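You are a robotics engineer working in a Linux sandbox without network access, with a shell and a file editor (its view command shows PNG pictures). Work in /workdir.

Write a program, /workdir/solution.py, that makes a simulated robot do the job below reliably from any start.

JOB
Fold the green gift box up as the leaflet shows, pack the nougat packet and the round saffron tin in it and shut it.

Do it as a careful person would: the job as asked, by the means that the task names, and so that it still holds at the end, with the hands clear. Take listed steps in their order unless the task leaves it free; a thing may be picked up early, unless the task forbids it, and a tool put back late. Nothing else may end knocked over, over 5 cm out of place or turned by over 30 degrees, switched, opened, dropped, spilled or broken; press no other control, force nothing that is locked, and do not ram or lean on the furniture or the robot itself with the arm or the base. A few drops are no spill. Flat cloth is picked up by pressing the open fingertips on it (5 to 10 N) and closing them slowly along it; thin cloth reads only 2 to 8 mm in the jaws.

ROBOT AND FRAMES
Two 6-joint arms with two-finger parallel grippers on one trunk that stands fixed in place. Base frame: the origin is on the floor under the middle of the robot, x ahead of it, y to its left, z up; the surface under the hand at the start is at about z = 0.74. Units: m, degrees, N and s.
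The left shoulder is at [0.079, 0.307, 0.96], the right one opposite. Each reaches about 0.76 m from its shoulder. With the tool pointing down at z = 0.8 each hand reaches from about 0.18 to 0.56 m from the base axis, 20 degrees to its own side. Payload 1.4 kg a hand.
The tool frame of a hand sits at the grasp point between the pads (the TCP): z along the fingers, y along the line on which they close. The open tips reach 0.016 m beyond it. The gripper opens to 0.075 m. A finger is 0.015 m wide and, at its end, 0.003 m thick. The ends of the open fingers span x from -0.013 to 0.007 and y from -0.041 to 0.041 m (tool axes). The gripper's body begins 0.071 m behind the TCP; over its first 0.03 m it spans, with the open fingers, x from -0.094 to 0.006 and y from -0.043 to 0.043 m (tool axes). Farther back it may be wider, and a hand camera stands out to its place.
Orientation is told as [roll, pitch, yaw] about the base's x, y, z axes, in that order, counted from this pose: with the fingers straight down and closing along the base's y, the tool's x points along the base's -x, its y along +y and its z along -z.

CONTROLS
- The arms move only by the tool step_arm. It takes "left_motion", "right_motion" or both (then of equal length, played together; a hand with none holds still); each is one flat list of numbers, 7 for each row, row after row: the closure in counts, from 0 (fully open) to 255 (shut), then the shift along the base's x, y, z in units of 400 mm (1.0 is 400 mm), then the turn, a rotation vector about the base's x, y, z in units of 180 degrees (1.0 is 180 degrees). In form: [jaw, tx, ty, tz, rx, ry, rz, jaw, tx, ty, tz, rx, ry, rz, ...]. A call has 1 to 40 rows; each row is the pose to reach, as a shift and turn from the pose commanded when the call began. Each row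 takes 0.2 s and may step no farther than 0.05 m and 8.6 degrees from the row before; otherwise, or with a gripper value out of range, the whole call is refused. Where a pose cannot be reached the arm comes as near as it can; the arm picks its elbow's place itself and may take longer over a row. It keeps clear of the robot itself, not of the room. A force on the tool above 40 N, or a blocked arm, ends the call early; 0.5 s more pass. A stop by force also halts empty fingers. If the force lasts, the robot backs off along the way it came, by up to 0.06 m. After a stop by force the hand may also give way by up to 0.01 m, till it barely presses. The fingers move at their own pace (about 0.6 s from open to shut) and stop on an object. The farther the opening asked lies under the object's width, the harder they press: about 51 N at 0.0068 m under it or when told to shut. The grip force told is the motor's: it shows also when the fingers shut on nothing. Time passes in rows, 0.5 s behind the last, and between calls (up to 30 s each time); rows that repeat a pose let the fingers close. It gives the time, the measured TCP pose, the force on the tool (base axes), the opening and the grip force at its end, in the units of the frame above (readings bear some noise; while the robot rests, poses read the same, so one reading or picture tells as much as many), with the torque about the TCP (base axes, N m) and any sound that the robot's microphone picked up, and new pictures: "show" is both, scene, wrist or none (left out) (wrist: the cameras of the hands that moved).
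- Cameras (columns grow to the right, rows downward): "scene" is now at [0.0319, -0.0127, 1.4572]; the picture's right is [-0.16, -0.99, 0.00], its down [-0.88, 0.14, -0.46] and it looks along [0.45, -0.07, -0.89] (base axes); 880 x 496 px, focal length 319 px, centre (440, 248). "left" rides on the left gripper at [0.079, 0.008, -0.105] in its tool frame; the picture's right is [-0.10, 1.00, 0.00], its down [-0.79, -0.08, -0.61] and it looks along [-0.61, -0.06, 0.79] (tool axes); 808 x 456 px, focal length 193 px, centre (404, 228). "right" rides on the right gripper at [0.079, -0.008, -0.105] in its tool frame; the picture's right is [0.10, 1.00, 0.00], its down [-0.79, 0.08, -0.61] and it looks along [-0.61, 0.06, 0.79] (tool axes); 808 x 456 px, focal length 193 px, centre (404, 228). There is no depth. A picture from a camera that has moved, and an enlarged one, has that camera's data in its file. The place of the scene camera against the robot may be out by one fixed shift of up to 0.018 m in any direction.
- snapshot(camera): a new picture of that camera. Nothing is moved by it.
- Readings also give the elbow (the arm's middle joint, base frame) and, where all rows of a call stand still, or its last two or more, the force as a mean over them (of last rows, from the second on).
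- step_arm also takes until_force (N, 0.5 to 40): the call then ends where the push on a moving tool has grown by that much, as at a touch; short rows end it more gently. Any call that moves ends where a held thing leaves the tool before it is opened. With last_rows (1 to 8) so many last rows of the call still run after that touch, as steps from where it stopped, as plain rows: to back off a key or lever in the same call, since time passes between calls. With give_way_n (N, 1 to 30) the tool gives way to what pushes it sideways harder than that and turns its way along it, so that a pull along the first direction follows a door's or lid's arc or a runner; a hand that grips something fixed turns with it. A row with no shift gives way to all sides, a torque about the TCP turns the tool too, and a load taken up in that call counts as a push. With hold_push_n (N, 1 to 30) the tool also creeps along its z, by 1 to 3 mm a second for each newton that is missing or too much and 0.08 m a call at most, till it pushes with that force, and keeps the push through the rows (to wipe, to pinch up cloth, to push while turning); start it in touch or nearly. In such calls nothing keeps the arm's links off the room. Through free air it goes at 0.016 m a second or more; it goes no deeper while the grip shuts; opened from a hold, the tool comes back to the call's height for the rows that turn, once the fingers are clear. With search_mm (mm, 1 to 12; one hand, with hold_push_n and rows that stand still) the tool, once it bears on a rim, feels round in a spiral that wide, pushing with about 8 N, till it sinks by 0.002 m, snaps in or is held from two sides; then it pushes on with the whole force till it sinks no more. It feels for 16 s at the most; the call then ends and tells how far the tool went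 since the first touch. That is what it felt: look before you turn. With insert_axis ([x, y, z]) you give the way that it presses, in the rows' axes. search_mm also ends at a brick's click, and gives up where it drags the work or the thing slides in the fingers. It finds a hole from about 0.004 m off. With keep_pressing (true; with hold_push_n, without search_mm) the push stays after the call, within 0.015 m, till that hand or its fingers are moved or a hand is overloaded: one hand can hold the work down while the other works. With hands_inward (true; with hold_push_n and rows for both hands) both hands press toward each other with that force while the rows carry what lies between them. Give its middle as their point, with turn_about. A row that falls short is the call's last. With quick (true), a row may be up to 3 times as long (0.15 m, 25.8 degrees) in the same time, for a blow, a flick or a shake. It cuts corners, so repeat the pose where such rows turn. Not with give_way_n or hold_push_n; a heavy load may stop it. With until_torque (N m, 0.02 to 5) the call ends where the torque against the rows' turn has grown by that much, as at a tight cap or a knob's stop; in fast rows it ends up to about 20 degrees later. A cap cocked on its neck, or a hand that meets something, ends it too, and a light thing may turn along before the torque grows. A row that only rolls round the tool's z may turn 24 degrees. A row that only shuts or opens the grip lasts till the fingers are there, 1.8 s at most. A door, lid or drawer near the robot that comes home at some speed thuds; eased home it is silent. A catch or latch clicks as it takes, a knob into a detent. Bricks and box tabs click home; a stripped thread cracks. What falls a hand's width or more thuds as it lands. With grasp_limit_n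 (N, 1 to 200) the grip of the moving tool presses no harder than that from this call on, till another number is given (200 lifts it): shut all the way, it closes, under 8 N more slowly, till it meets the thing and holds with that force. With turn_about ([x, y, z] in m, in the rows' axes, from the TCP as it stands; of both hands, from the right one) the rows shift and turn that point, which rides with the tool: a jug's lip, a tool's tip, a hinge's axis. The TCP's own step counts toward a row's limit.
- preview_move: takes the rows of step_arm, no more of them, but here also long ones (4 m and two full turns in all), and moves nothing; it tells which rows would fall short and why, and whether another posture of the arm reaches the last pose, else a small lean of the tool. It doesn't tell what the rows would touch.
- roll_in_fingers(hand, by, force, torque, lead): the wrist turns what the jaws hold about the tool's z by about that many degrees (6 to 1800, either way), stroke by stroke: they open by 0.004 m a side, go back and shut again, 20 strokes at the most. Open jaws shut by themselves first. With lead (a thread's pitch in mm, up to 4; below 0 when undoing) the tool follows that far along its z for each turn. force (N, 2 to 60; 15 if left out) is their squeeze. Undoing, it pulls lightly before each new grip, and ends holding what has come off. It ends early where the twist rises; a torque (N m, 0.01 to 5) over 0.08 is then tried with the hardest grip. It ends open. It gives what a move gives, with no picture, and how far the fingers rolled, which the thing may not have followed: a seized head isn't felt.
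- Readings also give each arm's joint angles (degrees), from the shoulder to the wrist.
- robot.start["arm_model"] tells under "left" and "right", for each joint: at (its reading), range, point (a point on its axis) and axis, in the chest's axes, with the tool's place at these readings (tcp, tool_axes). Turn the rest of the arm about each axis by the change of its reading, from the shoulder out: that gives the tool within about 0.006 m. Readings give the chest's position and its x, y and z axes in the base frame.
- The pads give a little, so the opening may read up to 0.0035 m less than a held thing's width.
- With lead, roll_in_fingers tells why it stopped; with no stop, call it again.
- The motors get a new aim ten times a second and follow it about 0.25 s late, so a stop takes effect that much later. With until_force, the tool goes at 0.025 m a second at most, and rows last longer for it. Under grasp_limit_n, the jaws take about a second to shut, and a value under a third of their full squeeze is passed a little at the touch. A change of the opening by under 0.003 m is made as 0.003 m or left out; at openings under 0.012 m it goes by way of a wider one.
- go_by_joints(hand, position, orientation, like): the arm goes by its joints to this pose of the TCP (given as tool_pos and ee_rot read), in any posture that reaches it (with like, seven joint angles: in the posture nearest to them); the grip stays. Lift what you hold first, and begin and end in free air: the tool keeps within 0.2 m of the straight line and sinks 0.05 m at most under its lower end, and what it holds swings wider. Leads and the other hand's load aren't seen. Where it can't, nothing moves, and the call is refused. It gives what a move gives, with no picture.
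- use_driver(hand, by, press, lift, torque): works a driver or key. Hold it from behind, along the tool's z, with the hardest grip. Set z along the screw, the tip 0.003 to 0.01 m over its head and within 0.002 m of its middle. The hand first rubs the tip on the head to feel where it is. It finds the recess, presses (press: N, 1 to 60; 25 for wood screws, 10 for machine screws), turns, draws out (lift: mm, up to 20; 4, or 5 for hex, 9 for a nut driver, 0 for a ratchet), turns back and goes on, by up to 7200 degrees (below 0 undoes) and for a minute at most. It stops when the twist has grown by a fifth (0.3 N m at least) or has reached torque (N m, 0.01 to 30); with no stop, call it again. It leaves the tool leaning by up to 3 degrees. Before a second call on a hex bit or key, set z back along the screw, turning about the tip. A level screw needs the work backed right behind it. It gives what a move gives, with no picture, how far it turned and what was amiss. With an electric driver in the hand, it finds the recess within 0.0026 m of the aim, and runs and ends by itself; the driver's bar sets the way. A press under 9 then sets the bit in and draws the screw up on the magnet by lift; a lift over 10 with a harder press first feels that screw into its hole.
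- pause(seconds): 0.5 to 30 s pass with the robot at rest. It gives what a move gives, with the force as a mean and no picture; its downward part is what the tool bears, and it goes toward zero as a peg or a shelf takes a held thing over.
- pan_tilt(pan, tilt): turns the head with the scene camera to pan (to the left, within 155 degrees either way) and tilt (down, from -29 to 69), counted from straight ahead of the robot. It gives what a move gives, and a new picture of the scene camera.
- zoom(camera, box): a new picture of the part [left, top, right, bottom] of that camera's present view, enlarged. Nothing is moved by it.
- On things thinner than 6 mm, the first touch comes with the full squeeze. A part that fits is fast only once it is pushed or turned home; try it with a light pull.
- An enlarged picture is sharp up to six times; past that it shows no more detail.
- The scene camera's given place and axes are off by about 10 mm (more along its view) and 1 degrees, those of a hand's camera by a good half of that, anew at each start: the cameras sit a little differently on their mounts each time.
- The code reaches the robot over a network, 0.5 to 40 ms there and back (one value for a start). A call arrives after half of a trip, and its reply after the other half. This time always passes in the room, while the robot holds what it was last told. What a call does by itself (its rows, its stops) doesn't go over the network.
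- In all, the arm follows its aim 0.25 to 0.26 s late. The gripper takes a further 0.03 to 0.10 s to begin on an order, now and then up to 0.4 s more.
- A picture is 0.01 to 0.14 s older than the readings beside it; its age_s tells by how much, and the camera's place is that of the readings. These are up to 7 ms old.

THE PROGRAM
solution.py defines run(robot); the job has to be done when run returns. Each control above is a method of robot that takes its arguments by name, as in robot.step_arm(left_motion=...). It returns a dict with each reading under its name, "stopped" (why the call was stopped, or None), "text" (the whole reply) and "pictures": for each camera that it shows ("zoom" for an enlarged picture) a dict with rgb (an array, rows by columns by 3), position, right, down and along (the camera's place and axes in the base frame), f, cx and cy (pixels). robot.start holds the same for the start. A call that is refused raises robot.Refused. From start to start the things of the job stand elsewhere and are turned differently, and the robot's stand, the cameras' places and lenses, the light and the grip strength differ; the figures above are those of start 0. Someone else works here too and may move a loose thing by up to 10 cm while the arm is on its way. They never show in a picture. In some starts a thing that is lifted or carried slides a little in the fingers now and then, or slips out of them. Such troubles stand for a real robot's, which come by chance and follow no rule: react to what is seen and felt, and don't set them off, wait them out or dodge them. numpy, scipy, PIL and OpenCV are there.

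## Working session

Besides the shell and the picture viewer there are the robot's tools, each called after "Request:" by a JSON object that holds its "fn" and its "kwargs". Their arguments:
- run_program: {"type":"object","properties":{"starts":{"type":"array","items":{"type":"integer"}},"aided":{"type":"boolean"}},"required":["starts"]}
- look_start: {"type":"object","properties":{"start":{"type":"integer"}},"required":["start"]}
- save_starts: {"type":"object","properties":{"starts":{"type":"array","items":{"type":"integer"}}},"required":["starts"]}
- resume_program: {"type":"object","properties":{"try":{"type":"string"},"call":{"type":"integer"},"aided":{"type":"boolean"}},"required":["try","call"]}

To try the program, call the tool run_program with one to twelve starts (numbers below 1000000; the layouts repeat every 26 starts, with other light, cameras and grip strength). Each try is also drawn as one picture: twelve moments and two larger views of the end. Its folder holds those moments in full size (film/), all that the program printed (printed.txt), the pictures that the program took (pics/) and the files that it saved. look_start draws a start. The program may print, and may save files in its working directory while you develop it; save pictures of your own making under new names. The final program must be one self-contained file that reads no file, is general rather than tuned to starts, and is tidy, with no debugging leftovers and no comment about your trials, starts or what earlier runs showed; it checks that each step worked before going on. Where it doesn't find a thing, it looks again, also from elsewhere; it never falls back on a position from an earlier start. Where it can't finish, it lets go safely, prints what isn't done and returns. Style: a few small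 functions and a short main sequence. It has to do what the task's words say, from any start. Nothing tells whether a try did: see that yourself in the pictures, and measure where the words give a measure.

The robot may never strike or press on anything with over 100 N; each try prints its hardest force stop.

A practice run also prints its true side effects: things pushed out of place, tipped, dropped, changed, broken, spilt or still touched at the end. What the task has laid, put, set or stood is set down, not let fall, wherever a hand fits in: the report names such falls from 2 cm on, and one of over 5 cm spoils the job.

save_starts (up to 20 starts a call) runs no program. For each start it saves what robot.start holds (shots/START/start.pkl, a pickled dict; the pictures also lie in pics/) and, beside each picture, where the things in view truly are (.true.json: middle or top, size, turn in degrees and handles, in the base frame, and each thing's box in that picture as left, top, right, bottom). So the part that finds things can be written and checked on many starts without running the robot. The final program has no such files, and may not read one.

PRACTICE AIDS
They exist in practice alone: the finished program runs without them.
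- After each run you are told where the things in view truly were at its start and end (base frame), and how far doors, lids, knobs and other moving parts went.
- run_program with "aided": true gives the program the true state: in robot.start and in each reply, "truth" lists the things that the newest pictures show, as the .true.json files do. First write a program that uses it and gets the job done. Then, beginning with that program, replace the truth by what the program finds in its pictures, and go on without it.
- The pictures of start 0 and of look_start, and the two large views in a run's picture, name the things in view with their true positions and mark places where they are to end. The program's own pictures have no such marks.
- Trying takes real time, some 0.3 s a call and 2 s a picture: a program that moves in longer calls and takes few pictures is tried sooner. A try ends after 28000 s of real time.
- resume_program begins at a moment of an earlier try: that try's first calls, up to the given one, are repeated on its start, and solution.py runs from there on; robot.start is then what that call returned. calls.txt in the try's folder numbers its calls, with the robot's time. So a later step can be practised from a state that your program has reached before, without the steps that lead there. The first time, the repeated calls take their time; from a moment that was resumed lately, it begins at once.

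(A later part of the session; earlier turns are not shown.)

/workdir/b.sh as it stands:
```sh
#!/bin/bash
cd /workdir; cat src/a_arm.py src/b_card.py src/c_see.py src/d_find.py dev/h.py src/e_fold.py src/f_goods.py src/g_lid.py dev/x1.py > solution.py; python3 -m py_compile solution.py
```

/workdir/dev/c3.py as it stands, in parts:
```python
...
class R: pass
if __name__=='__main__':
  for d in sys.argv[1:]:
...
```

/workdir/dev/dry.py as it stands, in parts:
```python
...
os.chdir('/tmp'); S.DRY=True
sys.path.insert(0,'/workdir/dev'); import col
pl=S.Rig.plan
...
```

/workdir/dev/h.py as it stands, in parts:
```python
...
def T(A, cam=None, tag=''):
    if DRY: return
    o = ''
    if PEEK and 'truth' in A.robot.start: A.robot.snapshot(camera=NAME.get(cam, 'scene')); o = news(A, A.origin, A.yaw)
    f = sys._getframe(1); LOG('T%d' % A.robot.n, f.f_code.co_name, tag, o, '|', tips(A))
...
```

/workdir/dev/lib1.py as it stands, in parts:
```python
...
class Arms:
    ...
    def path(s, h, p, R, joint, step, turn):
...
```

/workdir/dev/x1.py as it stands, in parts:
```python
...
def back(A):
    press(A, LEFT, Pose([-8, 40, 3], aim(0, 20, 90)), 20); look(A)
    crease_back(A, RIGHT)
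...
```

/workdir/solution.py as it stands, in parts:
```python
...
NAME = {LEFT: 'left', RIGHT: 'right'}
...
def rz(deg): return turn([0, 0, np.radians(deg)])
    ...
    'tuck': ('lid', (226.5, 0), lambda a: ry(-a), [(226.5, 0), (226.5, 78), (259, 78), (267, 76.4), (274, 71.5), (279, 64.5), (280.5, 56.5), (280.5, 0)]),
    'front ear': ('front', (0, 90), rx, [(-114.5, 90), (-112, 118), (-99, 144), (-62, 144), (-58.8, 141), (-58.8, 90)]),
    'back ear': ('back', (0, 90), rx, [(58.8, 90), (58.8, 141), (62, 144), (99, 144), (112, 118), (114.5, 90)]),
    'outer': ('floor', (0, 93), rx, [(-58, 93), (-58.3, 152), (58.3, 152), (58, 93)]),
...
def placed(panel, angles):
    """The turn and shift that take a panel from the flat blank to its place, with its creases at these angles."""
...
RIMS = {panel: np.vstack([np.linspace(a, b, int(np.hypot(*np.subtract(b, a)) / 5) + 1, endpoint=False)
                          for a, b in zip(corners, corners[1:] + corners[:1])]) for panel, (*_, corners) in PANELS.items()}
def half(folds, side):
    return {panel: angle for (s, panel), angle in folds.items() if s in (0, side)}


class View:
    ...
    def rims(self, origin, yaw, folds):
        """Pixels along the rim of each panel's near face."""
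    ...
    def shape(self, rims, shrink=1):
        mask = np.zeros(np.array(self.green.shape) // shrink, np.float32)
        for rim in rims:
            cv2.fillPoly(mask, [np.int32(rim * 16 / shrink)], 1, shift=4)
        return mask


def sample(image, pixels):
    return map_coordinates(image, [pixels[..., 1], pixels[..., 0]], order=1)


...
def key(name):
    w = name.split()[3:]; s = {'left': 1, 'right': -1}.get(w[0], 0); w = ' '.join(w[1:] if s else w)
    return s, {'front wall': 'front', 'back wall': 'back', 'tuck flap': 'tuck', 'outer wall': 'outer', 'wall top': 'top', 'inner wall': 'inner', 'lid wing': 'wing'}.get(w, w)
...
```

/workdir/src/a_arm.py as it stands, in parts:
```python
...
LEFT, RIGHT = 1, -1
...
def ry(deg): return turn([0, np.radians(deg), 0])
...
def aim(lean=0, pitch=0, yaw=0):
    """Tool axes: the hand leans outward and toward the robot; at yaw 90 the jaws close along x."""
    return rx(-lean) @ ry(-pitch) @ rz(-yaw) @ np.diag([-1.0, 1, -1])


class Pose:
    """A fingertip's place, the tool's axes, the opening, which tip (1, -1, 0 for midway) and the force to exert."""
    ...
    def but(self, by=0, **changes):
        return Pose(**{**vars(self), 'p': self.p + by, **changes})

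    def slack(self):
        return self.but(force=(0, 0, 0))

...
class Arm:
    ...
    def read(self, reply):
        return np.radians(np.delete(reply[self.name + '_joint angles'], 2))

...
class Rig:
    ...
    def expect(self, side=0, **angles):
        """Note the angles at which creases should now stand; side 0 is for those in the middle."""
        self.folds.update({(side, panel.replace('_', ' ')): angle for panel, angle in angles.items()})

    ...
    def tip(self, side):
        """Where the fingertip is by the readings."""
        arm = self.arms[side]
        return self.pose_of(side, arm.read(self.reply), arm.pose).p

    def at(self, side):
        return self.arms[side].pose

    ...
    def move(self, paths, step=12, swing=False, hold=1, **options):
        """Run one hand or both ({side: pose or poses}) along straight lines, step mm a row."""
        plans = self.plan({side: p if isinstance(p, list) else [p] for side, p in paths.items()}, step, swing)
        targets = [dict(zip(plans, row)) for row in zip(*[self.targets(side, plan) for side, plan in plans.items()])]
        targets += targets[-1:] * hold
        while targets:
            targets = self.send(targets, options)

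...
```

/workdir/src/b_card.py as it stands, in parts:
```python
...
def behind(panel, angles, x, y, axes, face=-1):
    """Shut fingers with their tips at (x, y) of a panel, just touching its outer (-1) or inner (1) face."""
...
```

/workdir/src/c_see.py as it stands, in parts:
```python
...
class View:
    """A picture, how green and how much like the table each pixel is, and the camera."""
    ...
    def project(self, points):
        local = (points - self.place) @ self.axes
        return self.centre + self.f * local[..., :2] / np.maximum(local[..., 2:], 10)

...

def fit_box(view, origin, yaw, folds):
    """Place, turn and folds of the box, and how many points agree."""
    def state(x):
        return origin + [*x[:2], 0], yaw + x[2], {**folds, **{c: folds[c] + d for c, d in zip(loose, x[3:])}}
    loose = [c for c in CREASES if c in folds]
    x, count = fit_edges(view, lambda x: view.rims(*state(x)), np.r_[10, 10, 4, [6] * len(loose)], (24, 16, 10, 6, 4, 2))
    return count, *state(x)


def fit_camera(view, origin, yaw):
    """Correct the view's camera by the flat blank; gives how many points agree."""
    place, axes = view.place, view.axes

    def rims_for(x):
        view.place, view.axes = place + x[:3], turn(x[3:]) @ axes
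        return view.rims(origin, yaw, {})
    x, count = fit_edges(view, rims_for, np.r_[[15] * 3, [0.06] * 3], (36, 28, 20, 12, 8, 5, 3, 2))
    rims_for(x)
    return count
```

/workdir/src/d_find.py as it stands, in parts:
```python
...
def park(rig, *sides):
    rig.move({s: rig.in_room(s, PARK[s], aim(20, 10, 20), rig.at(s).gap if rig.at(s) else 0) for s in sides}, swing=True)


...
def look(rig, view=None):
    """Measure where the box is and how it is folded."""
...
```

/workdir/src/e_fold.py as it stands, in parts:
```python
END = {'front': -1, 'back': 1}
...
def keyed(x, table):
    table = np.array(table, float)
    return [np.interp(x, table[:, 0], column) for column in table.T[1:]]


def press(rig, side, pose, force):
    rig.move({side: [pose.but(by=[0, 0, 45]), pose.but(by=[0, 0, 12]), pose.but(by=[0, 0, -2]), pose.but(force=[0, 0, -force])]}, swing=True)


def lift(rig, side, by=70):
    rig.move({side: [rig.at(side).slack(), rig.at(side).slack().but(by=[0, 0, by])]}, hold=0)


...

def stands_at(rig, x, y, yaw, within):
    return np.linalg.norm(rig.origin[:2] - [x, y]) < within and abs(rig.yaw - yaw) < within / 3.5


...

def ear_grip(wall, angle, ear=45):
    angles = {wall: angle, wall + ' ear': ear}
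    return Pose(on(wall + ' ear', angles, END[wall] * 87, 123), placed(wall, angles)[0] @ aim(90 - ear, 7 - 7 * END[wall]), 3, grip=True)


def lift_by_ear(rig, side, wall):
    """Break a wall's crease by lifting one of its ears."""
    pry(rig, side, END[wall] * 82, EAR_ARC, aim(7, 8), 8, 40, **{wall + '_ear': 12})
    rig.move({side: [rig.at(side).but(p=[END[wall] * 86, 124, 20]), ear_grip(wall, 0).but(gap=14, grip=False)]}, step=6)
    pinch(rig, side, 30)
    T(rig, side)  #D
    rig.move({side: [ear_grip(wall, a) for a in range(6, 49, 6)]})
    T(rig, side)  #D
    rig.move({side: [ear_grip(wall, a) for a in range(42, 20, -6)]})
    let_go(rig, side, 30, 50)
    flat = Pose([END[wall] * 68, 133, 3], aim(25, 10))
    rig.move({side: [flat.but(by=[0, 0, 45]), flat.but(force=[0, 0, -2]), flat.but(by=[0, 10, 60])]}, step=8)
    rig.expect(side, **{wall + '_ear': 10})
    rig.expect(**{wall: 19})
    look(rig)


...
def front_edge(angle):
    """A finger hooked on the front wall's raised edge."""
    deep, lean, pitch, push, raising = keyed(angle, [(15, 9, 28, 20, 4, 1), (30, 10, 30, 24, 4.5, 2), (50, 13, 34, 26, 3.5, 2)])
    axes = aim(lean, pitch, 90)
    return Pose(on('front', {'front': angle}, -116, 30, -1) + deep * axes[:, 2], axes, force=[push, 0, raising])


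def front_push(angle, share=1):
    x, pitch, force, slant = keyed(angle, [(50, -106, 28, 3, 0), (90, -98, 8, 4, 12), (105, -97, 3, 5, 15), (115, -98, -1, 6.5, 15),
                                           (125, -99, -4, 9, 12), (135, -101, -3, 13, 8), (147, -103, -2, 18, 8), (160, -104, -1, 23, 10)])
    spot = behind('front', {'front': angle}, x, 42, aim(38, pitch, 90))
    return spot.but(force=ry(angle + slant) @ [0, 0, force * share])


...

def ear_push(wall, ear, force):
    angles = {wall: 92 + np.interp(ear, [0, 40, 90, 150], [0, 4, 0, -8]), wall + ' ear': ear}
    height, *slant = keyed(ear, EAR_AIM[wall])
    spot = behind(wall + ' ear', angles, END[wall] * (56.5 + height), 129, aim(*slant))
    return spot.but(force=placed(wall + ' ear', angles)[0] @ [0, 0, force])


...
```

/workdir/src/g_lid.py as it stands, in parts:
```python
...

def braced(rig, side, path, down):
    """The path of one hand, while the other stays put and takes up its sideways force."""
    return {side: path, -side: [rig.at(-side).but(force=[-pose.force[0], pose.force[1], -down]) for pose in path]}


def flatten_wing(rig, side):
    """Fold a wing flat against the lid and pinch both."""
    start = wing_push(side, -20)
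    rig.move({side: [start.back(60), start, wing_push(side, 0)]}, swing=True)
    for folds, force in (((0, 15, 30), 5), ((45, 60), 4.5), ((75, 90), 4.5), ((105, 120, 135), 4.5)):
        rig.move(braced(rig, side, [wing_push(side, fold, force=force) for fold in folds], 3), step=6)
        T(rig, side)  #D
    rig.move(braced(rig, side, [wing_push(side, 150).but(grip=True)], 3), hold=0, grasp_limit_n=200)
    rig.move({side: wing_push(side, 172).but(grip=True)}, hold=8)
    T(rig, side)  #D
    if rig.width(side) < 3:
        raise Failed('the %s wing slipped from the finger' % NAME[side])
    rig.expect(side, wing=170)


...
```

```bash
cd /workdir; sed -n '/== front_ear/,$p' runs/117_start0/log.txt; echo; echo ---15; sed -n '/== front_ear/,$p' runs/117_start15/log.txt; echo ---8; grep crease_front runs/117_start8/log.txt; sed -n '/== back /,$p' runs/117_start8/log.txt
```

```text
== front_ear 87 273s
L89 crease_front n314 moved(0,0)-0 box(-1,8,0)1 | l(-7,2,1) w69
T92 crease_front  FW=31 box(-1,9,0)1 | l(-7,2,1) w69 r(-6,3,-3) w0
T94 crease_front  FW=103 box(0,8,0)1 | l(-6,2,1) w70 r(3,-7,2) w0
T96 crease_front  FW=134 Rfe=0 box(0,8,0)1 | l(-6,3,1) w70 r(7,-1,-7) w0
T98 crease_front  FW=150 Lfe=-38 Rfe=-38 box(0,8,0)1 | l(-6,2,1) w69 r(-9,0,-5) w0
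L103 crease_front n305 moved(1,-1)1 FW=85[99] Lfe=-17[-38] Rfe=-14[-40] box(-1,8,1)0 | 
== front 103 324s
L110 draw_to n307 moved(2,0)1 FW=85[101] Lfe=-17[-34] Rfe=-14[-39] box(-1,8,1)0 | 
L112 back_ear n242 moved(0,0)-0 FW=85[103] Lfe=-17[-33] Rfe=-14[-39] box(-1,9,0)0 | r(-8,4,-2) w56
T116 pry up Lbe=10 box(0,7,0)0 | l(0,-5,-6) w70 r(-9,5,-1) w56
T118 pry top Lbe=31 box(0,7,0)0 | l(0,4,-12) w70 r(-9,5,-1) w56
L120 pry n260 moved(0,-1)-1 FW=85[108] Lbe=12 Rfe=-14[-38] box(0,8,0)1 | l(-2,-2,0) w40 r(-8,4,-1) w56
T124 lift_by_ear  Lbe=45 box(0,8,0)1 | l(3,1,2) w2 r(-8,4,-1) w56
T126 lift_by_ear  BW=47 box(-1,8,0)1 | l(2,3,5) w2 r(-8,5,-1) w56
L131 lift_by_ear n270 moved(-1,0)0 BW=12 FW=85[108] Lbe=9 Rfe=-14[-36] box(0,8,0)1 | l(-3,-1,0) w0 r(-9,5,-2) w56
== back_ear 133 413s
L135 back n283 moved(1,0)-0 FW=84[110] Rfe=-14[-32] box(0,9,0)1 | l(-8,3,-1) w0
T139 crease_back  BW=88 LID=9 Rwg=-3 box(0,8,0)1 | l(-8,3,-1) w0 r(0,1,-5) w2
L142 crease_back n245 moved(-6,0)0 Lbe=1 Rfe=-14[-22] Rwg=-18 box(-1,8,1)0 | l(-4,0,-1) w0 r(-4,3,-5) w2
T144 crease_back  BW=136 Lbe=-2 box(-2,8,0)1 | l(-4,-2,-1) w0 r(-4,2,-6) w2
T146 crease_back  BW=149 LID=-22 Lbe=-31 Rbe=-30 Rwg=-14 box(-6,8,0)0 | l(1,0,3) w0 r(-1,1,1) w2
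T151 crease_back  BW=162 Lbe=-78 Rbe=-78 Rwg=-4 box(-6,8,0)0 | l(-2,0,-3) w0 r(-2,1,-3) w60
L155 crease_back n312 moved(-8,3)2 Lbe=-43 box(0,8,0)1 | 
== back 155 525s
L162 draw_to n319 moved(-1,-4)0 box(-1,9,0)0 | 
L164 ears n243 moved(0,1)-0 BW=92 FW=85[107] LID=-19 Rbe=-43 box(0,8,0)0 | r(-6,2,1) w52
T168 fold_ear  BW=82 Lbe=160 box(-1,8,0)1 | l(7,0,3) w0 r(-7,2,0) w52
L171 fold_ear n253 moved(0,0)0 FW=85[107] Lbe=83 box(-1,8,0)1 | l(1,1,0) w0 r(-7,2,0) w52
T175 fold_ear  FW=75 Lfe=154 box(-1,8,0)1 | l(-9,-2,-1) w0 r(-8,2,0) w52
L178 fold_ear n247 moved(0,0)-0 FW=75[105] Lfe=80 box(-1,8,0)1 | l(2,1,0) w0 r(-8,2,0) w52
L182 ears n216 moved(20,0)-4 BW=92 FW=68[108] Lbe=128[81] box(-2,9,0)1 | l(-7,1,2) w52
T186 fold_ear  BW=74 Lbe=106 Rbe=156 box(-2,9,0)1 | l(-7,0,3) w52 r(8,-2,8) w0
L189 fold_ear n206 moved(0,1)-0 FW=67[112] Lbe=106[81] Rbe=81 box(-2,8,0)1 | l(-8,0,2) w52 r(-1,-1,1) w0
T193 fold_ear  Rfe=43 box(-2,8,0)1 | l(-7,0,3) w52 r(-11,-2,-2) w0
L196 fold_ear n204 moved(0,0)0 FW=67[115] Lbe=105[81] Rfe=32[82] box(-2,8,0)1 | l(-8,0,2) w52 r(1,0,0) w0
== ears 196 666s
T200 square  BW=77 Rbe=90 box(-3,7,0)1 | l(-9,0,2) w51 r(8,-1,8) w3
FAILED right: the right hand closed on nothing ['right:1203', 'square:919']

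---15
== front_ear 85 269s
L87 crease_front n319 moved(1,0)-0 box(-9,1,0)-0 | l(-6,1,1) w70
T90 crease_front  FW=36 box(-9,1,0)-0 | l(-6,1,1) w70 r(-5,3,-2) w0
T92 crease_front  FW=102 box(-8,1,0)-0 | l(-6,1,1) w70 r(2,-6,1) w0
T94 crease_front  FW=113 box(-8,1,1)-0 | l(-6,1,2) w70 r(-6,-5,-5) w0
  !95 ['stopped in row 5 (left hand): the force on the tool passed its limit at 40 N (the readings are from after the stop); the commanded pose is now the measured on
FAILED front: a move ended early: stopped in row 5 (left hand): the force on the tool passed its limit at 40 N (the readings ['front:1186', 'crease_front:873', 'move:251']
---8
L89 crease_front n315 moved(0,0)0 box(10,-4,0)-1 | l(-4,3,-1) w70
T92 crease_front  FW=39 box(10,-4,0)-1 | l(-4,3,-1) w70 r(-2,2,1) w0
T94 crease_front  FW=104 box(10,-4,0)-1 | l(-4,3,-1) w70 r(3,-8,3) w0
T96 crease_front  FW=135 Rfe=-0 box(11,-4,0)-1 | l(-3,3,0) w70 r(8,-6,-5) w0
T98 crease_front  FW=148 Lfe=-31 Rfe=-32 box(11,-4,0)-1 | l(-3,2,0) w70 r(-9,-4,-2) w0
L103 crease_front n303 moved(2,0)1 FW=84[95] Lfe=-14[-40] Rfe=-8[-40] box(9,-3,1)-1 | 
== back 155 520s
L162 draw_to n290 moved(1,-1)-0 Lfe=-14[-33] Rfe=-8[-36] box(10,-3,0)-1 | 
L164 ears n227 moved(1,1)-0 BW=92 FW=84[102] Lfe=-14[-33] Rbe=-43 Rfe=-8[-36] box(9,-3,0)-1 | r(-8,2,2) w52
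T168 fold_ear  BW=82 Lbe=158 box(9,-3,0)-1 | l(5,-1,4) w0 r(-9,2,1) w52
L171 fold_ear n229 moved(-1,0)0 FW=84[102] Lbe=82 Lfe=-14[-32] Rfe=-8[-35] box(10,-3,0)-1 | l(1,1,-1) w0 r(-9,2,1) w52
T175 fold_ear  FW=75 Lfe=153 box(10,-3,0)-1 | l(-9,-2,0) w0 r(-9,2,2) w52
L178 fold_ear n231 moved(0,0)-0 FW=75[101] Lfe=80 Rfe=-8[-35] box(10,-3,0)-1 | l(1,1,0) w0 r(-9,2,2) w52
L182 ears n248 moved(0,1)0 FW=75[100] Rfe=-8[-34] box(10,-4,0)-1 | l(-7,2,1) w52
T186 fold_ear  BW=75 Rbe=161 box(10,-4,0)-1 | l(-6,2,1) w52 r(8,-2,6) w0
L189 fold_ear n222 moved(0,1)-0 FW=75[100] Rbe=84 Rfe=-8[-33] box(10,-4,0)-1 | l(-6,2,1) w52 r(-2,0,-2) w0
T193 fold_ear  FW=66 Rfe=135 box(10,-4,0)-1 | l(-6,2,2) w52 r(3,-13,6) w0
L196 fold_ear n211 moved(0,0)-0 FW=70[98] Rfe=55[82] box(10,-4,0)-1 | l(-7,2,1) w52 r(1,-1,0) w0
== ears 196 666s
T200 square  BW=92 Rbe=90 box(10,-4,0)-1 | l(-7,2,1) w52 r(-1,1,2) w3
T207 square  BW=84 FW=92 Rbe=84 Rfe=91 box(10,-4,0)-0 | l(-7,2,1) w52 r(-4,1,1) w5
L212 right n240 moved(0,-1)0 FW=85[98] Rfe=71[82] box(10,-4,0)-0 | l(-7,2,1) w52
T216 pry up Riw=5 Row=3 Rtp=5 box(9,-4,0)-0 | l(-7,2,1) w52 r(0,-2,-2) w71
T218 pry top Riw=16 Row=10 Rtp=35 box(9,-4,0)-0 | l(-7,2,1) w52 r(0,-8,-3) w70
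L220 pry n243 moved(0,0)-0 FW=85[100] Riw=4 Row=-0 Rtp=14 box(9,-4,0)-0 | l(-7,2,1) w52 r(-6,2,-2) w0
T224 roll_side  FW=76 Rbe=90 Rfe=90 Row=90 box(9,-4,0)-0 | l(-7,2,1) w52 r(1,0,-1) w0
T227 roll_side  Rfe=96 Riw=16 Rtp=54 box(9,-4,0)-0 | l(-7,2,1) w52 r(0,-6,8) w72
T229 roll_side  Rbe=93 Riw=66 box(9,-4,0)-0 | l(-7,2,1) w52 r(1,-5,0) w48
T231 roll_side  Rbe=89 Rfe=90 Riw=108 Rtp=43 box(9,-4,0)-0 | l(-7,2,1) w52 r(2,-3,10) w26
T234 roll_side  Riw=115 Rtp=47 box(10,-4,0)-0 | l(-7,2,1) w52 r(4,-2,20) w19
FAILED right: the tabs of the right wall did not click ['right:1204']
```

```bash
cd /workdir && grep crease_front runs/117_start23/log.txt; sed -n '/== back /,$p' runs/117_start23/log.txt
```

```text
L85 crease_front n307 moved(0,0)0 box(1,-10,0)-1 | l(-4,1,0) w70
T88 crease_front  FW=35 box(1,-10,0)-1 | l(-5,1,0) w70 r(-5,3,-1) w0
T90 crease_front  FW=104 box(1,-10,0)-1 | l(-5,1,0) w70 r(5,-11,11) w0
T92 crease_front  FW=135 Rfe=-1 box(2,-10,0)-1 | l(-4,1,0) w70 r(15,-9,1) w0
T94 crease_front  FW=153 Lfe=-49 Rfe=-49 box(2,-10,0)-1 | l(-4,1,-1) w70 r(-1,-6,-1) w0
L99 crease_front n334 moved(1,0)0 FW=88[100] Lfe=-32 Rfe=-32 box(1,-9,1)-2 | l(-2,-1,2) w70
== back 151 522s
L158 draw_to n322 moved(1,-3)-0 FW=88[110] box(1,-8,1)-1 | l(-1,0,0) w35
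L160 ears n265 moved(1,2)0 BW=93 FW=88[109] Rbe=-44 box(1,-9,0)-1 | l(-1,-1,0) w35 r(-7,1,1) w52
T164 fold_ear  BW=82 Lbe=156 box(1,-9,0)-1 | l(5,0,3) w0 r(-8,0,2) w52
L167 fold_ear n265 moved(0,0)0 FW=88[109] Lbe=82 box(1,-9,0)-1 | l(0,1,0) w0 r(-8,0,2) w52
T171 fold_ear  FW=79 Lfe=155 box(1,-9,0)-1 | l(-9,-3,1) w0 r(-8,0,2) w52
L174 fold_ear n265 moved(0,0)-0 FW=79[109] Lfe=81 box(1,-8,0)-1 | l(-1,0,1) w0 r(-8,0,2) w52
L178 ears n271 moved(0,0)0 FW=79[109] box(1,-9,0)-1 | l(-4,0,1) w52
T182 fold_ear  BW=76 Rbe=156 box(1,-9,0)-1 | l(-5,0,1) w52 r(6,-1,3) w0
L185 fold_ear n249 moved(0,1)-0 FW=79[111] Rbe=82 box(2,-10,0)-1 | l(-5,0,1) w52 r(-1,-1,-1) w0
T189 fold_ear  Rfe=157 box(2,-10,0)-1 | l(-5,0,1) w52 r(-7,-6,0) w0
L192 fold_ear n216 moved(0,0)-0 FW=78[113] Rbe=82[88] Rfe=82 box(2,-9,0)-1 | l(-5,0,1) w52 r(-1,-2,1) w0
== ears 192 668s
T196 square  BW=92 Rbe=90 box(2,-9,0)-1 | l(-5,0,1) w52 r(1,-1,1) w3
T203 square  BW=85 FW=92 Rbe=82 Rfe=91 box(1,-9,0)-2 | l(-5,0,1) w52 r(-5,-1,2) w5
L208 right n253 moved(0,-1)-0 FW=87[117] Rbe=82[89] Rfe=82 box(1,-9,0)-2 | l(-5,0,1) w52
T212 pry up Riw=4 Row=4 Rtp=5 box(1,-9,0)-2 | l(-5,0,2) w52 r(-2,-3,-3) w71
T214 pry top Riw=16 Rtp=44 box(1,-9,0)-2 | l(-5,0,2) w52 r(-1,-9,-3) w70
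L216 pry n252 moved(0,1)-0 FW=87[121] Riw=3 Row=-0 Rtp=19 box(1,-9,0)-2 | l(-5,0,2) w52 r(-3,0,-1) w0
T220 roll_side  Rbe=89 Rfe=89 Row=89 box(1,-9,0)-2 | l(-5,0,2) w52 r(-2,0,-1) w0
T223 roll_side  FW=83 Riw=14 Rtp=54 box(1,-9,0)-2 | l(-5,0,2) w52 r(-1,-10,9) w72
T225 roll_side  Riw=33 Rtp=89 box(1,-9,0)-2 | l(-5,0,2) w52 r(0,-5,-1) w45
T227 roll_side  Riw=71 box(1,-9,0)-2 | l(-5,0,2) w52 r(0,-2,1) w22
  !228 ['stopped in row 9 (right hand): the held thing left the tool; the commanded pose is now the measured one']
T231 roll_side  Riw=102 Rtp=79 box(1,-11,0)-1 | l(-6,-1,1) w52 r(0,4,4) w10
  !235 ['heard: click, click']
L241 draw_to n300 moved(-1,-5)2 Riw=99 box(-1,-8,0)-1 | 
== right 241 839s
L243 left n265 moved(0,0)-0 BW=88 FW=88[131] box(-2,-8,0)-1 | r(-8,7,1) w48
T247 pry up Liw=4 Low=4 Ltp=4 box(-2,-8,0)-1 | l(-3,-3,-4) w71 r(-8,6,1) w48
T249 pry top Liw=14 Low=8 Ltp=36 box(-2,-8,0)-1 | l(-5,-6,-6) w70 r(-8,6,1) w48
L251 pry n266 moved(0,0)0 FW=88[136] Liw=1 Low=0 Ltp=14 box(-2,-8,0)-1 | l(-3,0,-2) w0 r(-8,6,1) w48
T255 roll_side  Lbe=89 Lfe=89 Low=89 box(-2,-8,0)-1 | l(-3,1,-3) w0 r(-9,7,0) w48
T258 roll_side  Liw=13 Ltp=66 box(-2,-8,0)-1 | l(-9,-3,-2) w72 r(-8,7,0) w48
T260 roll_side  Liw=22 Ltp=99 box(-2,-8,0)-1 | l(-7,-6,-3) w48 r(-8,7,0) w48
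T262 roll_side  Liw=61 box(-2,-8,0)-1 | l(-5,-4,-1) w23 r(-8,7,0) w48
T265 roll_side  Liw=73 Ltp=89 box(-2,-8,0)-1 | l(-4,-9,8) w22 r(-8,7,0) w48
  !270 ['heard: click, click']
L276 draw_to n272 moved(0,5)-1 Liw=98 Ltp=81 box(-2,-8,0)-1 | 
== left 276 973s
S278 nou 1.29 (434,-112,762) -74 true-seen (-10,-6,3) -75.0 0
S279 nou 1.05 (425,-110,765) -74 true-seen (-1,-8,0) -75.0 0
T282 pick  box(-2,-8,0)-1 | r(-1,4,-4) w51
T284 carry  box(-2,-8,0)-1 | r(-3,4,-2) w51
T286 carry  box(-2,-8,0)-1 | r(-3,4,-6) w51
T288 carry  box(-2,-8,0)-1 | r(-2,4,-4) w51
T290 carry  box(-2,-8,0)-1 | r(-4,7,-5) w51
T292 carry  box(-2,-8,0)-1 | r(-4,7,0) w51
S296 nou 1.20 (391,114,762) 2 true-seen (-6,-8,-2) 0.0 0
S298 saf 1.27 (313,-138,762) 0 true-seen (-9,-2,3) -84.0 0
S299 saf 0.87 (307,-136,765) 0 true-seen (-3,-4,0) -84.0 0
T302 pick  box(4,-11,0)1 | r(-2,4,-5) w51
T304 carry  box(4,-11,0)1 | r(-3,5,0) w51
T306 carry  box(4,-11,0)1 | r(-2,5,-3) w51
T308 carry  box(4,-11,0)1 | r(-1,4,-2) w51
T310 carry  box(4,-11,0)1 | r(-3,6,-4) w51
T312 carry  box(4,-9,0)1 | r(-3,7,-1) w51
S316 saf 1.22 (392,57,762) 0 true-seen (-3,-7,-2) -165.0 0
L318 goods n287 moved(6,-1)3 box(-2,-8,0)-1 | 
== goods 318 1071s
T321 fold_wings  LID=-6 box(10,-9,0)-1 | l(-3,-1,-2) w2
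L323 fold_wings n243 moved(-6,-2)0 BW=91 FW=89[130] LID=-1 box(-2,-8,1)-2 | l(-4,1,-5) w2
T326 flatten_wing  LID=1 Rwg=35 box(0,-6,1)-4 | l(-2,0,-5) w2 r(-12,0,-6) w17
T328 flatten_wing  Rwg=65 box(0,-6,1)-4 | l(-3,-2,-5) w2 r(-15,-1,-6) w40
T330 flatten_wing  Rwg=86 box(1,-6,1)-3 | l(-4,-3,-5) w2 r(-11,0,-4) w50
T332 flatten_wing  Rwg=126 box(1,-7,1)-2 | l(-6,-2,-5) w2 r(-1,2,-4) w29
T335 flatten_wing  Rwg=172 box(-1,-2,1)-3 | l(-5,3,-5) w2 r(-3,8,-3) w4
L339 fold_wings n267 moved(1,7)-2 box(-1,-8,0)-2 | l(-1,0,-3) w40 r(-2,7,-4) w4
T342 flatten_wing  Lwg=24 box(-5,-6,0)1 | l(-6,1,-5) w17 r(-2,4,-3) w4
T344 flatten_wing  Lwg=70 box(-8,-4,0)1 | l(-9,-1,-5) w39 r(-5,1,-3) w4
T346 flatten_wing  Lwg=110 box(-7,-3,1)0 | l(-7,-4,-5) w50 r(-6,0,-3) w4
T348 flatten_wing  Lwg=152 box(-4,-1,0)-2 | l(4,2,-3) w28 r(-7,0,-3) w4
T351 flatten_wing  Lwg=172 box(-2,-6,1)-1 | l(-2,5,-4) w6 r(-2,5,-4) w4
L356 fold_wings n239 moved(7,8)-3 FW=90[132] LID=34 Lwg=97 box(-1,-8,1)-2 tilt 1 | r(3,6,-1) w4
== wings 356 1230s
T359 fold_tuck  LID=38 TK=21 box(-4,-6,0)0 | l(-9,3,-6) w24 r(1,5,-5) w4
T361 fold_tuck  TK=54 box(-6,-5,0)0 | l(-8,5,-6) w41 r(-3,3,-5) w4
T363 fold_tuck  TK=100 box(-6,-6,0)0 | l(-4,5,-7) w48 r(-6,2,-4) w4
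T365 fold_tuck  TK=123 box(-6,-6,0)0 | l(1,5,-4) w48 r(-6,2,-4) w4
T367 fold_tuck  TK=118 box(-5,-6,0)-1 | l(-7,4,-3) w38 r(-2,4,-4) w4
== tuck 367 1261s
T371 shut_lid  LID=61 Rwg=103 TK=115 box(-2,-5,0)0 | l(-5,0,-4) w38 r(-3,4,-3) w49
T373 shut_lid  LID=77 TK=109 box(-4,1,0)1 | l(-10,1,-8) w38 r(-3,4,-3) w49
T375 shut_lid  LID=82 TK=96 box(-9,1,0)1 | l(-9,8,-10) w66 r(-3,4,-3) w49
T377 shut_lid  LID=90 TK=88 box(-9,1,0)1 | l(-2,9,0) w69 r(-3,4,-3) w49
L380 shut_lid n294 moved(-3,4)3 Lwg=96[90] Rwg=103[90] box(-1,-7,0)-1 | 
== shut 380 1301s
```

```bash
cd /workdir && cat > dev/lk.py <<'E'
import sys,pickle,cv2,numpy as np
# lk.py out cols run:look ... : montage of saved looks, cropped round the box
sys.path.insert(0,'/workdir'); import solution as S
def load(a):
    r,n=a.split(':'); d=pickle.load(open('/workdir/runs/%s/look%03d.pkl'%(r,int(n)),'rb')); d['pic']['rgb']=cv2.imdecode(d['pic']['rgb'],1); return d
if __name__=='__main__':
    ims=[]
    for a in sys.argv[3:]:
        d=load(a); v=S.View(d['pic'],d['cam']); c=v.project(d['after'][0]+[45,0,0]).astype(int)
        im=np.pad(d['pic']['rgb'],((300,300),(300,300),(0,0)))[c[1]+300-190:c[1]+300+150,c[0]+300-240:c[0]+300+240,::-1].copy()
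        cv2.putText(im,a,(2,12),0,0.45,(0,0,255),1); ims.append(im)
    n=int(sys.argv[2]); ims+= [ims[0]*0]*(-len(ims)%n)
    cv2.imwrite(sys.argv[1],np.vstack([np.hstack(ims[i:i+n]) for i in range(0,len(ims),n)]))
E
python3 dev/lk.py /tmp/m.png 4 117_start0:103 115_start15:99 117_start8:155 117_start0:196 117_start8:196 117_start23:208 117_start23:241 117_start23:276 117_start23:339 117_start23:356 117_start23:380 114_start4:439
```

```text
(no output)
```

View /tmp/m.png

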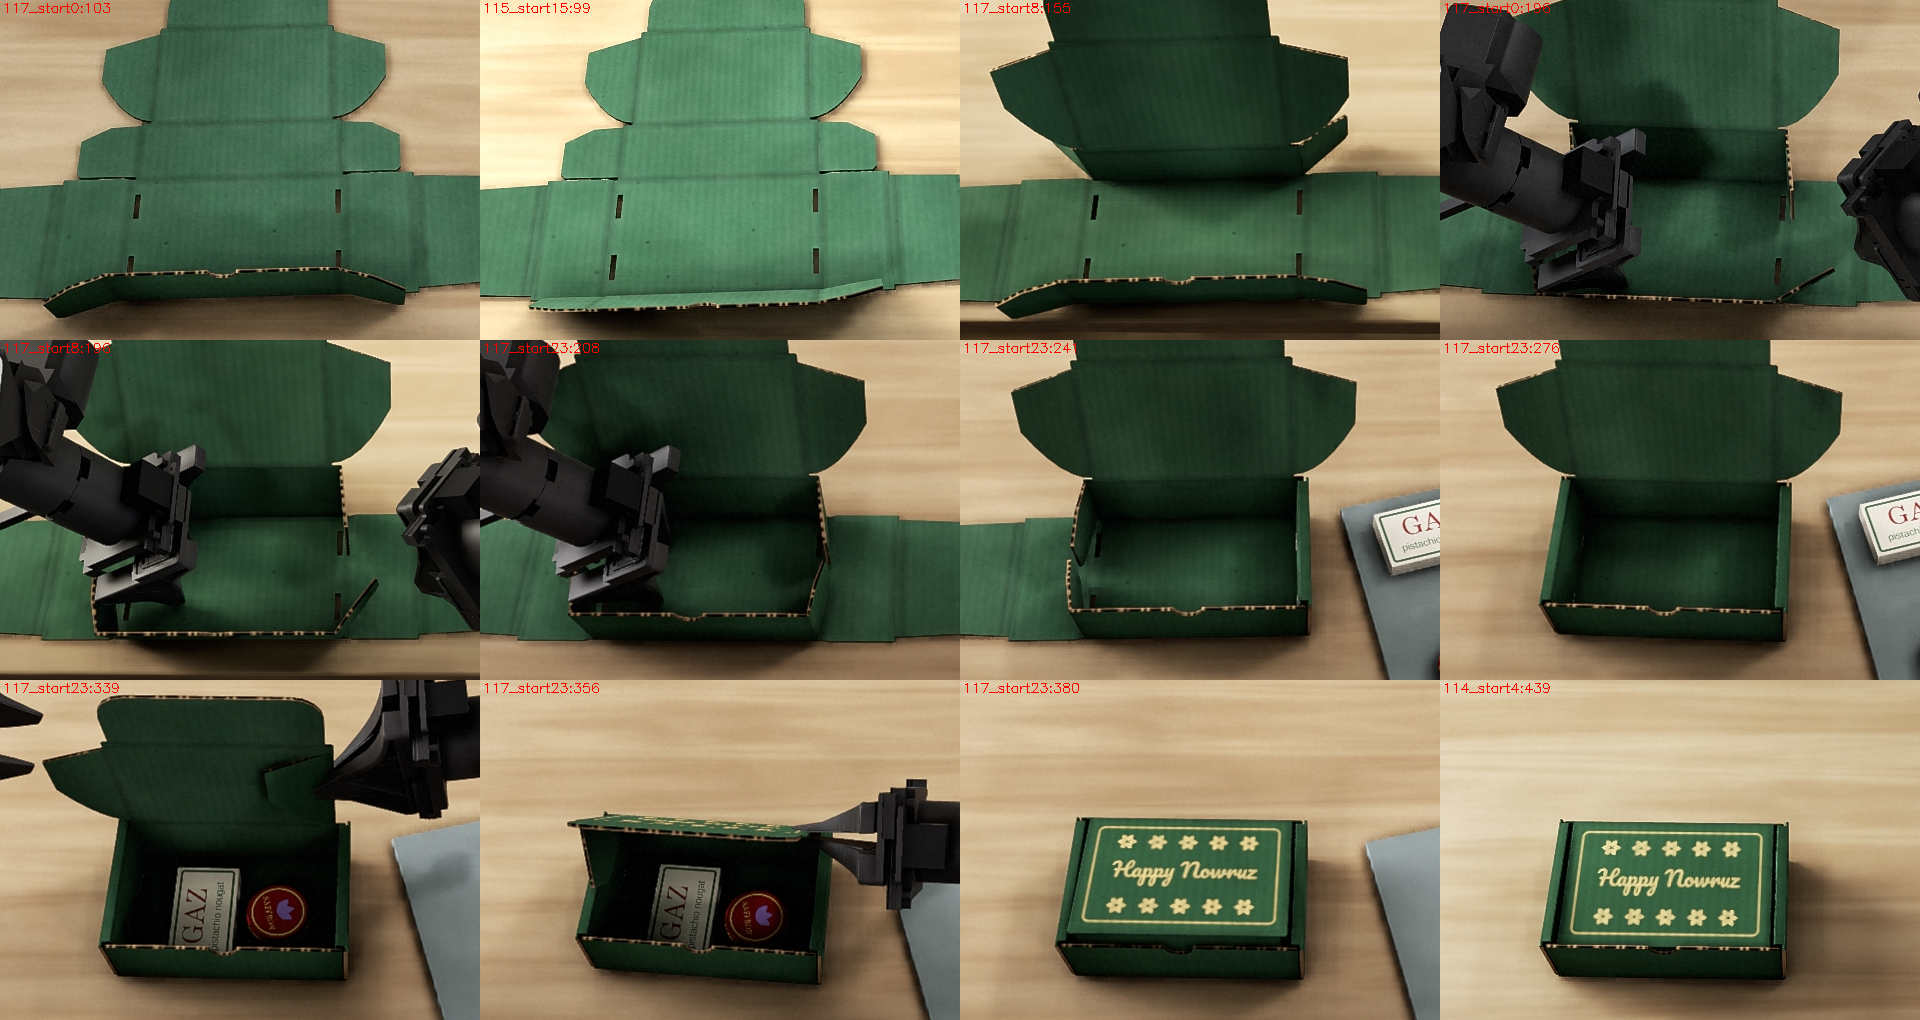

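```bash
cd /workdir && ls runs/*/look*.pkl | wc -l && cat > dev/v5.py <<'E'
import sys,pickle,glob,cv2,numpy as np,time
sys.path.insert(0,'/workdir'); sys.path.insert(0,'/workdir/dev'); import solution as S
from solution import *
from multiprocessing import Pool
def cut_of(v):
    red,green=v.rgb[...,0],v.rgb[...,1]
    hue=np.clip((red-green)/(green+red+12),-0.2,0.05)
    return cv2.morphologyEx(hue,cv2.MORPH_TOPHAT,np.ones((9,9)))
def scan(v,cut,origin,yaw,folds,side,panel,angles):
    seen=v.green-v.bare; out=[]
    for a in angles:
        f={**folds,(side,panel):a}; line=0
        for s in ([side] if side else NAME):
            rot,shift=placed(panel,half(f,s)); rim=RIMS[panel]
            rim=rim[FREE[panel](rim)]
            line+=sample(cut,v.project(origin+(shift+np.c_[rim,np.full(len(rim),1.5)]@rot.T)*[1,s,1]@rz(yaw).T)).sum()
        out.append(((v.shape(v.rims(origin,yaw,f),2)*seen[::2,::2]).sum()*4,line))
    return np.array(out)
FREE={'front':lambda r:(r[:,0]<-105),'front ear':lambda r:(r[:,1]>91)&(r[:,0]<-62),'back ear':lambda r:(r[:,1]>91)&(r[:,0]>62),'wing':lambda r:r[:,1]>84,'tuck':lambda r:(r[:,0]>228)&(r[:,1]>0.1)}
def one(p):
    d=pickle.load(open(p,'rb'))
    if not d['truth']: return []
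    d['pic']['rgb']=cv2.imdecode(d['pic']['rgb'],1); v=View(d['pic'],d['cam']); cut=cut_of(v)
    tr={key(t['name']):t['now'] for t in d['truth'] if 'now' in t and t['name'].startswith('green')}
    o,y,f=d['after']; f=dict(f); res=[]
    for k in [(0,'front'),(1,'front ear'),(-1,'front ear'),(1,'back ear'),(-1,'back ear'),(1,'wing'),(-1,'wing'),(0,'tuck')]:
        if k in tr and k in f:
            A=np.arange(0 if k[1]=='front' else -60,141,2); sc=scan(v,cut,o,y,f,*k,A); res.append((p[5:-4],d['where'],k,tr[k],f[k],A,sc)); 
            if k[1]=='front': f[k]=tr[k]
    return res
if __name__=='__main__':
    P=sorted(glob.glob('runs/11[2-9]*/look*.pkl'))
    with Pool(6) as pool: R=sum(pool.map(one,P),[])
    pickle.dump(R,open('/tmp/scans.pkl','wb')); print(len(R))
E
nproc; time OMP_NUM_THREADS=1 python3 dev/v5.py
cat > /tmp/e.py <<'E'
import pickle,numpy as np,sys
R=pickle.load(open('/tmp/scans.pkl','rb'))
for W in (100,300,1000,3000):
    by={}
    for p,w,k,t,f,A,sc in R:
        e=A[(sc[:,0]+W*sc[:,1]).argmax()]-t; by.setdefault(k[1],[]).append(e)
    print(W,{k:(len(v),float(np.median(v).round(1)),int((np.abs(v)>5).sum()),int((np.abs(v)>12).sum())) for k,v in by.items()})
E
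python3 /tmp/e.py
```

```text
378
2
569
100 {'front ear': (246, 1.4, 38, 32), 'front': (135, 0.6, 18, 17), 'back ear': (138, 1.4, 63, 57), 'wing': (50, 2.0, 21, 21)}
300 {'front ear': (246, 1.4, 41, 36), 'front': (135, 0.6, 7, 6), 'back ear': (138, 2.9, 66, 60), 'wing': (50, 2.3, 24, 22)}
1000 {'front ear': (246, 1.4, 44, 39), 'front': (135, 0.6, 6, 5), 'back ear': (138, 5.6, 75, 67), 'wing': (50, 5.3, 31, 23)}
3000 {'front ear': (246, 1.4, 61, 52), 'front': (135, 0.6, 10, 7), 'back ear': (138, 18.5, 86, 78), 'wing': (50, 13.2, 42, 33)}
real	0m44.719s
user	1m26.769s
sys	0m0.978s
```

```bash
cd /workdir && cat > /tmp/e.py <<'E'
import pickle,numpy as np,sys,collections
R=pickle.load(open('/tmp/scans.pkl','rb')); W=300
by=collections.defaultdict(list)
for p,w,k,t,f,A,sc in R:
    e=A[(sc[:,0]+W*sc[:,1]).argmax()]
    by[(k,w)].append((round(t),int(e),round(f)))
for k,v in sorted(by.items()):
    bad=[x for x in v if abs(x[0]-x[1])>6]
    if bad: print(k,len(v),len(bad),*['%d>%d[%d]'%x for x in bad[:7]])
E
python3 /tmp/e.py
```

```text
((-1, 'back ear'), 'draw_to') 4 2 90>98[90] 90>108[90]
((-1, 'back ear'), 'ears') 12 6 -44>88[-47] -40>80[-43] -43>132[-45] -43>128[-45] -44>134[-47] -43>132[-46]
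((-1, 'back ear'), 'fold_ear') 24 12 -44>136[-47] -44>94[-47] -40>82[-43] -40>120[-43] -43>80[-45] -43>128[-45] -43>78[-45]
((-1, 'back ear'), 'fold_wings') 2 2 90>100[90] 90>100[90]
((-1, 'back ear'), 'pry') 2 1 90>132[90]
((-1, 'back ear'), 'shut_lid') 1 1 90>112[87]
((-1, 'front ear'), 'crease_back') 10 1 -8>34[-37]
((-1, 'front ear'), 'crease_front') 12 3 9>88[-41] 9>90[-40] 9>86[-39]
((-1, 'front ear'), 'draw_to') 11 3 90>140[89] 90>140[90] 90>130[86]
((-1, 'front ear'), 'ears') 12 1 -13>82[-17]
((-1, 'front ear'), 'fold_ear') 24 1 -13>80[-15]
((-1, 'front ear'), 'fold_wings') 4 4 90>100[89] 90>114[86] 90>118[86] 90>102[88]
((-1, 'front ear'), 'goods') 2 2 90>118[89] 90>116[85]
((-1, 'front ear'), 'left') 2 2 90>120[90] 90>132[90]
((-1, 'front ear'), 'pry') 21 2 90>124[90] 90>122[90]
((-1, 'front ear'), 'shut_lid') 2 2 90>108[84] 90>116[89]
((-1, 'wing'), 'crease_back') 10 5 -19>76[-18] -18>56[-18] -18>54[-18] -18>76[-18] -18>76[-18]
((-1, 'wing'), 'draw_to') 7 1 -4>4[-4]
((-1, 'wing'), 'ears') 6 6 -4>110[-2] -4>84[-4] -4>114[-4] -4>136[-5] -4>88[-3] -4>102[-4]
((-1, 'wing'), 'fold_wings') 8 4 172>88[170] 172>88[170] 172>88[169] 172>86[169]
((-1, 'wing'), 'left') 2 2 -4>106[-3] -4>126[-4]
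((-1, 'wing'), 'pry') 2 2 -4>130[-1] -4>122[-3]
((0, 'front'), 'back') 7 1 84>136[105]
((0, 'front'), 'crease_back') 5 3 86>100[81] 86>104[87] 86>98[113]
((0, 'front'), 'ears') 12 1 68>136[108]
((0, 'front'), 'fold_ear') 24 2 67>140[112] 67>138[115]
((1, 'back ear'), 'back') 7 7 23>138[24] 23>74[17] 23>104[22] 9>102[11] 9>102[11] 9>78[7] 9>106[8]
((1, 'back ear'), 'crease_back') 12 4 -44>128[-45] -43>112[-44] -43>112[-44] -44>124[-44]
((1, 'back ear'), 'draw_to') 4 1 -44>120[-45]
((1, 'back ear'), 'ears') 11 6 82>126[82] 82>130[82] 82>124[80] 128>110[81] 82>112[82] 82>120[81]
((1, 'back ear'), 'fold_ear') 24 10 82>112[82] 82>104[82] 82>134[82] 82>136[82] 82>132[80] 82>118[80] 82>108[82]
((1, 'back ear'), 'fold_wings') 4 4 90>138[90] 90>138[90] 90>124[90] 90>122[90]
((1, 'back ear'), 'lift_by_ear') 7 3 23>32[24] 23>36[18] 23>32[22]
((1, 'back ear'), 'pry') 10 3 82>130[82] 82>118[82] 82>122[81]
((1, 'back ear'), 'right') 3 3 82>132[82] 82>110[82] 82>110[81]
((1, 'front ear'), 'draw_to') 11 3 90>140[90] 80>66[82] 90>134[90]
((1, 'front ear'), 'ears') 11 1 82>68[82]
((1, 'front ear'), 'fold_ear') 24 2 82>128[82] 82>128[82]
((1, 'front ear'), 'fold_wings') 3 3 90>136[90] 90>140[90] 90>140[90]
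((1, 'front ear'), 'goods') 2 2 90>138[90] 90>130[90]
((1, 'front ear'), 'pry') 4 2 82>140[82] 81>134[82]
((1, 'front ear'), 'right') 3 3 82>134[82] 81>134[82] 80>68[82]
((1, 'front ear'), 'shut_lid') 2 2 90>100[90] 90>80[90]
((1, 'wing'), 'fold_wings') 2 1 97>122[99]
((1, 'wing'), 'shut_lid') 2 2 96>84[90] 96>78[90]
```

```bash
cd /workdir && python3 - <<'E'
p='src/e_fold.py'; s=open(p).read()
old=s[s.index("def front_push"):s.index("def ear_push")]
new='''def front_push(angle, force):
    x, pitch, slant = keyed(angle, [(50, -106, 28, 0), (90, -99, 8, 12), (105, -99, 3, 12), (120, -101, -2, 5), (135, -104, -3, -4),
                                    (147, -106, -2, -6), (160, -106, -1, -3)])
    return behind('front', {'front': angle}, x, 42, aim(38, pitch, 90)).but(force=ry(angle + slant) @ [0, 0, force])


def crease_front(rig, side):
    """Push the front wall far over, with a growing force that stays square to it, so that it springs back upright."""
    press(rig, -side, Pose([50, 25, 3], aim(33, 0, 90), 70), 18)
    look(rig)
    stands = rig.folds[0, 'front']
    path = [front_edge(a) for a in (15, 30, 42) if stands < 35] + [front_push(a, a / 22) for a in range(55, 106, 10) if a > stands - 20]
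    start = path[0].slack().but(by=[-12, 0, 0])
    rig.move({side: [start.but(by=[-5, 15, 50]), start]}, swing=True)
    rig.move({side: path}, step=6)
    for force in range(7, 26, 3):
        T(rig, side)  #D
        x, _, z = rig.tip(side)
        rig.move(braced(rig, side, [front_push(min(160, 96 + np.degrees(np.arctan2(x + 56.5, z))), force)], 18), step=7, hold=force // 4)
    T(rig, side)  #D
    easing = [front_push(a, max(0, a - 95) / 7) for a in range(150, 84, -13)]
    rig.move(braced(rig, side, easing + [easing[-1].but(by=[-12, 0, 0])], 18), step=6)
    rig.move({side: rig.at(side).back(70)}, hold=0)
    rig.expect(front=92)
    for s in NAME:
        rig.expect(s, front_ear=-40)
    lift(rig, -side)
    park(rig, LEFT, RIGHT)
    look(rig)


'''
s=s.replace(old,new)
s=s.replace("def ear_grip(wall, angle, ear=45):","def ear_grip(wall, angle, ear=34):")
s=s.replace("[END[wall] * 86, 124, 20]","[END[wall] * 86, 126, 16]")
open(p,'w').write(s)
p='src/g_lid.py'; s=open(p).read()
br=s[s.index("def braced"):s.index("def flatten_wing")]
s=s.replace(br,''); open(p,'w').write(s)
p='src/e_fold.py'; s=open(p).read()
s=s.replace("def stands_at",br+"def stands_at"); open(p,'w').write(s)
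p='src/c_see.py'; s=open(p).read()
print(s[s.index("def fit_box"):s.index("def fit_camera")])
E
./b.sh; python3 dev/dry.py 345,130 345,195 2>&1 | grep -vE "square|flatten_wing|pinch:|let_go"
```

```text
def fit_box(view, origin, yaw, folds):
    """Place, turn and folds of the box, and how many points agree."""
    def state(x):
        return origin + [*x[:2], 0], yaw + x[2], {**folds, **{c: folds[c] + d for c, d in zip(loose, x[3:])}}
    loose = [c for c in CREASES if c in folds]
    x, count = fit_edges(view, lambda x: view.rims(*state(x)), np.r_[10, 10, 4, [6] * len(loose)], (24, 16, 10, 6, 4, 2))
    return count, *state(x)



[345.0, 130.0, 740.0]
   lift_by_ear:793<front_ear:1185 r table/body=-3@11/12
   crease_front:878<front:1186 llead=-3@1/2
   crease_front:878<front:1186 llead=-21@1/2
   crease_front:878<front:1186 llead=-40@1/2
   crease_front:878<front:1186 llead=-58@1/2
   crease_front:878<front:1186 llead=-76@1/2
   crease_front:878<front:1186 llead=-93@1/2 rlead=-0@1/2
   crease_front:881<front:1186 llead=-79@0/21
   lift_by_ear:793<back_ear:1192 l table/cam=-9@11/12 l inner/cam=-1@10/12
   lift_by_ear:795<back_ear:1192 l table/cam=2@0/6 l inner/cam=1@0/6
   crease_back:836<back:1195 r table/cam=-4@26/38
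   crease_back:840<back:1195 r*table/cam=1@4/26
   press:681<ears:1199 l*wing/f+=4@10/24
ok
[345.0, 195.0, 740.0]
   cal:39<setup:1212 lJ4=4@17/18
   lift_by_ear:793<front_ear:1185 r table/body=-3@11/12
   crease_front:878<front:1186 llead=-13@1/2
   crease_front:878<front:1186 llead=-32@1/2
   crease_front:878<front:1186 llead=-50@1/2
   crease_front:878<front:1186 llead=-68@1/2
   crease_front:878<front:1186 llead=-85@1/2 rlead=-6@1/2
   crease_front:881<front:1186 llead=-71@0/21
   lift_by_ear:790<back_ear:1192 lJ4=4@6/7
   lift_by_ear:793<back_ear:1192 l table/cam=-9@11/12 l inner/cam=-1@10/12
   lift_by_ear:795<back_ear:1192 l table/cam=2@0/6 l inner/cam=1@0/6
   crease_back:836<back:1195 r table/cam=-4@26/38
   crease_back:840<back:1195 r*table/cam=2@4/26
   press:681<ears:1199 r*wing/f+=5@10/24
   press:681<ears:1199 l*wing/f+=7@10/23
ok
```

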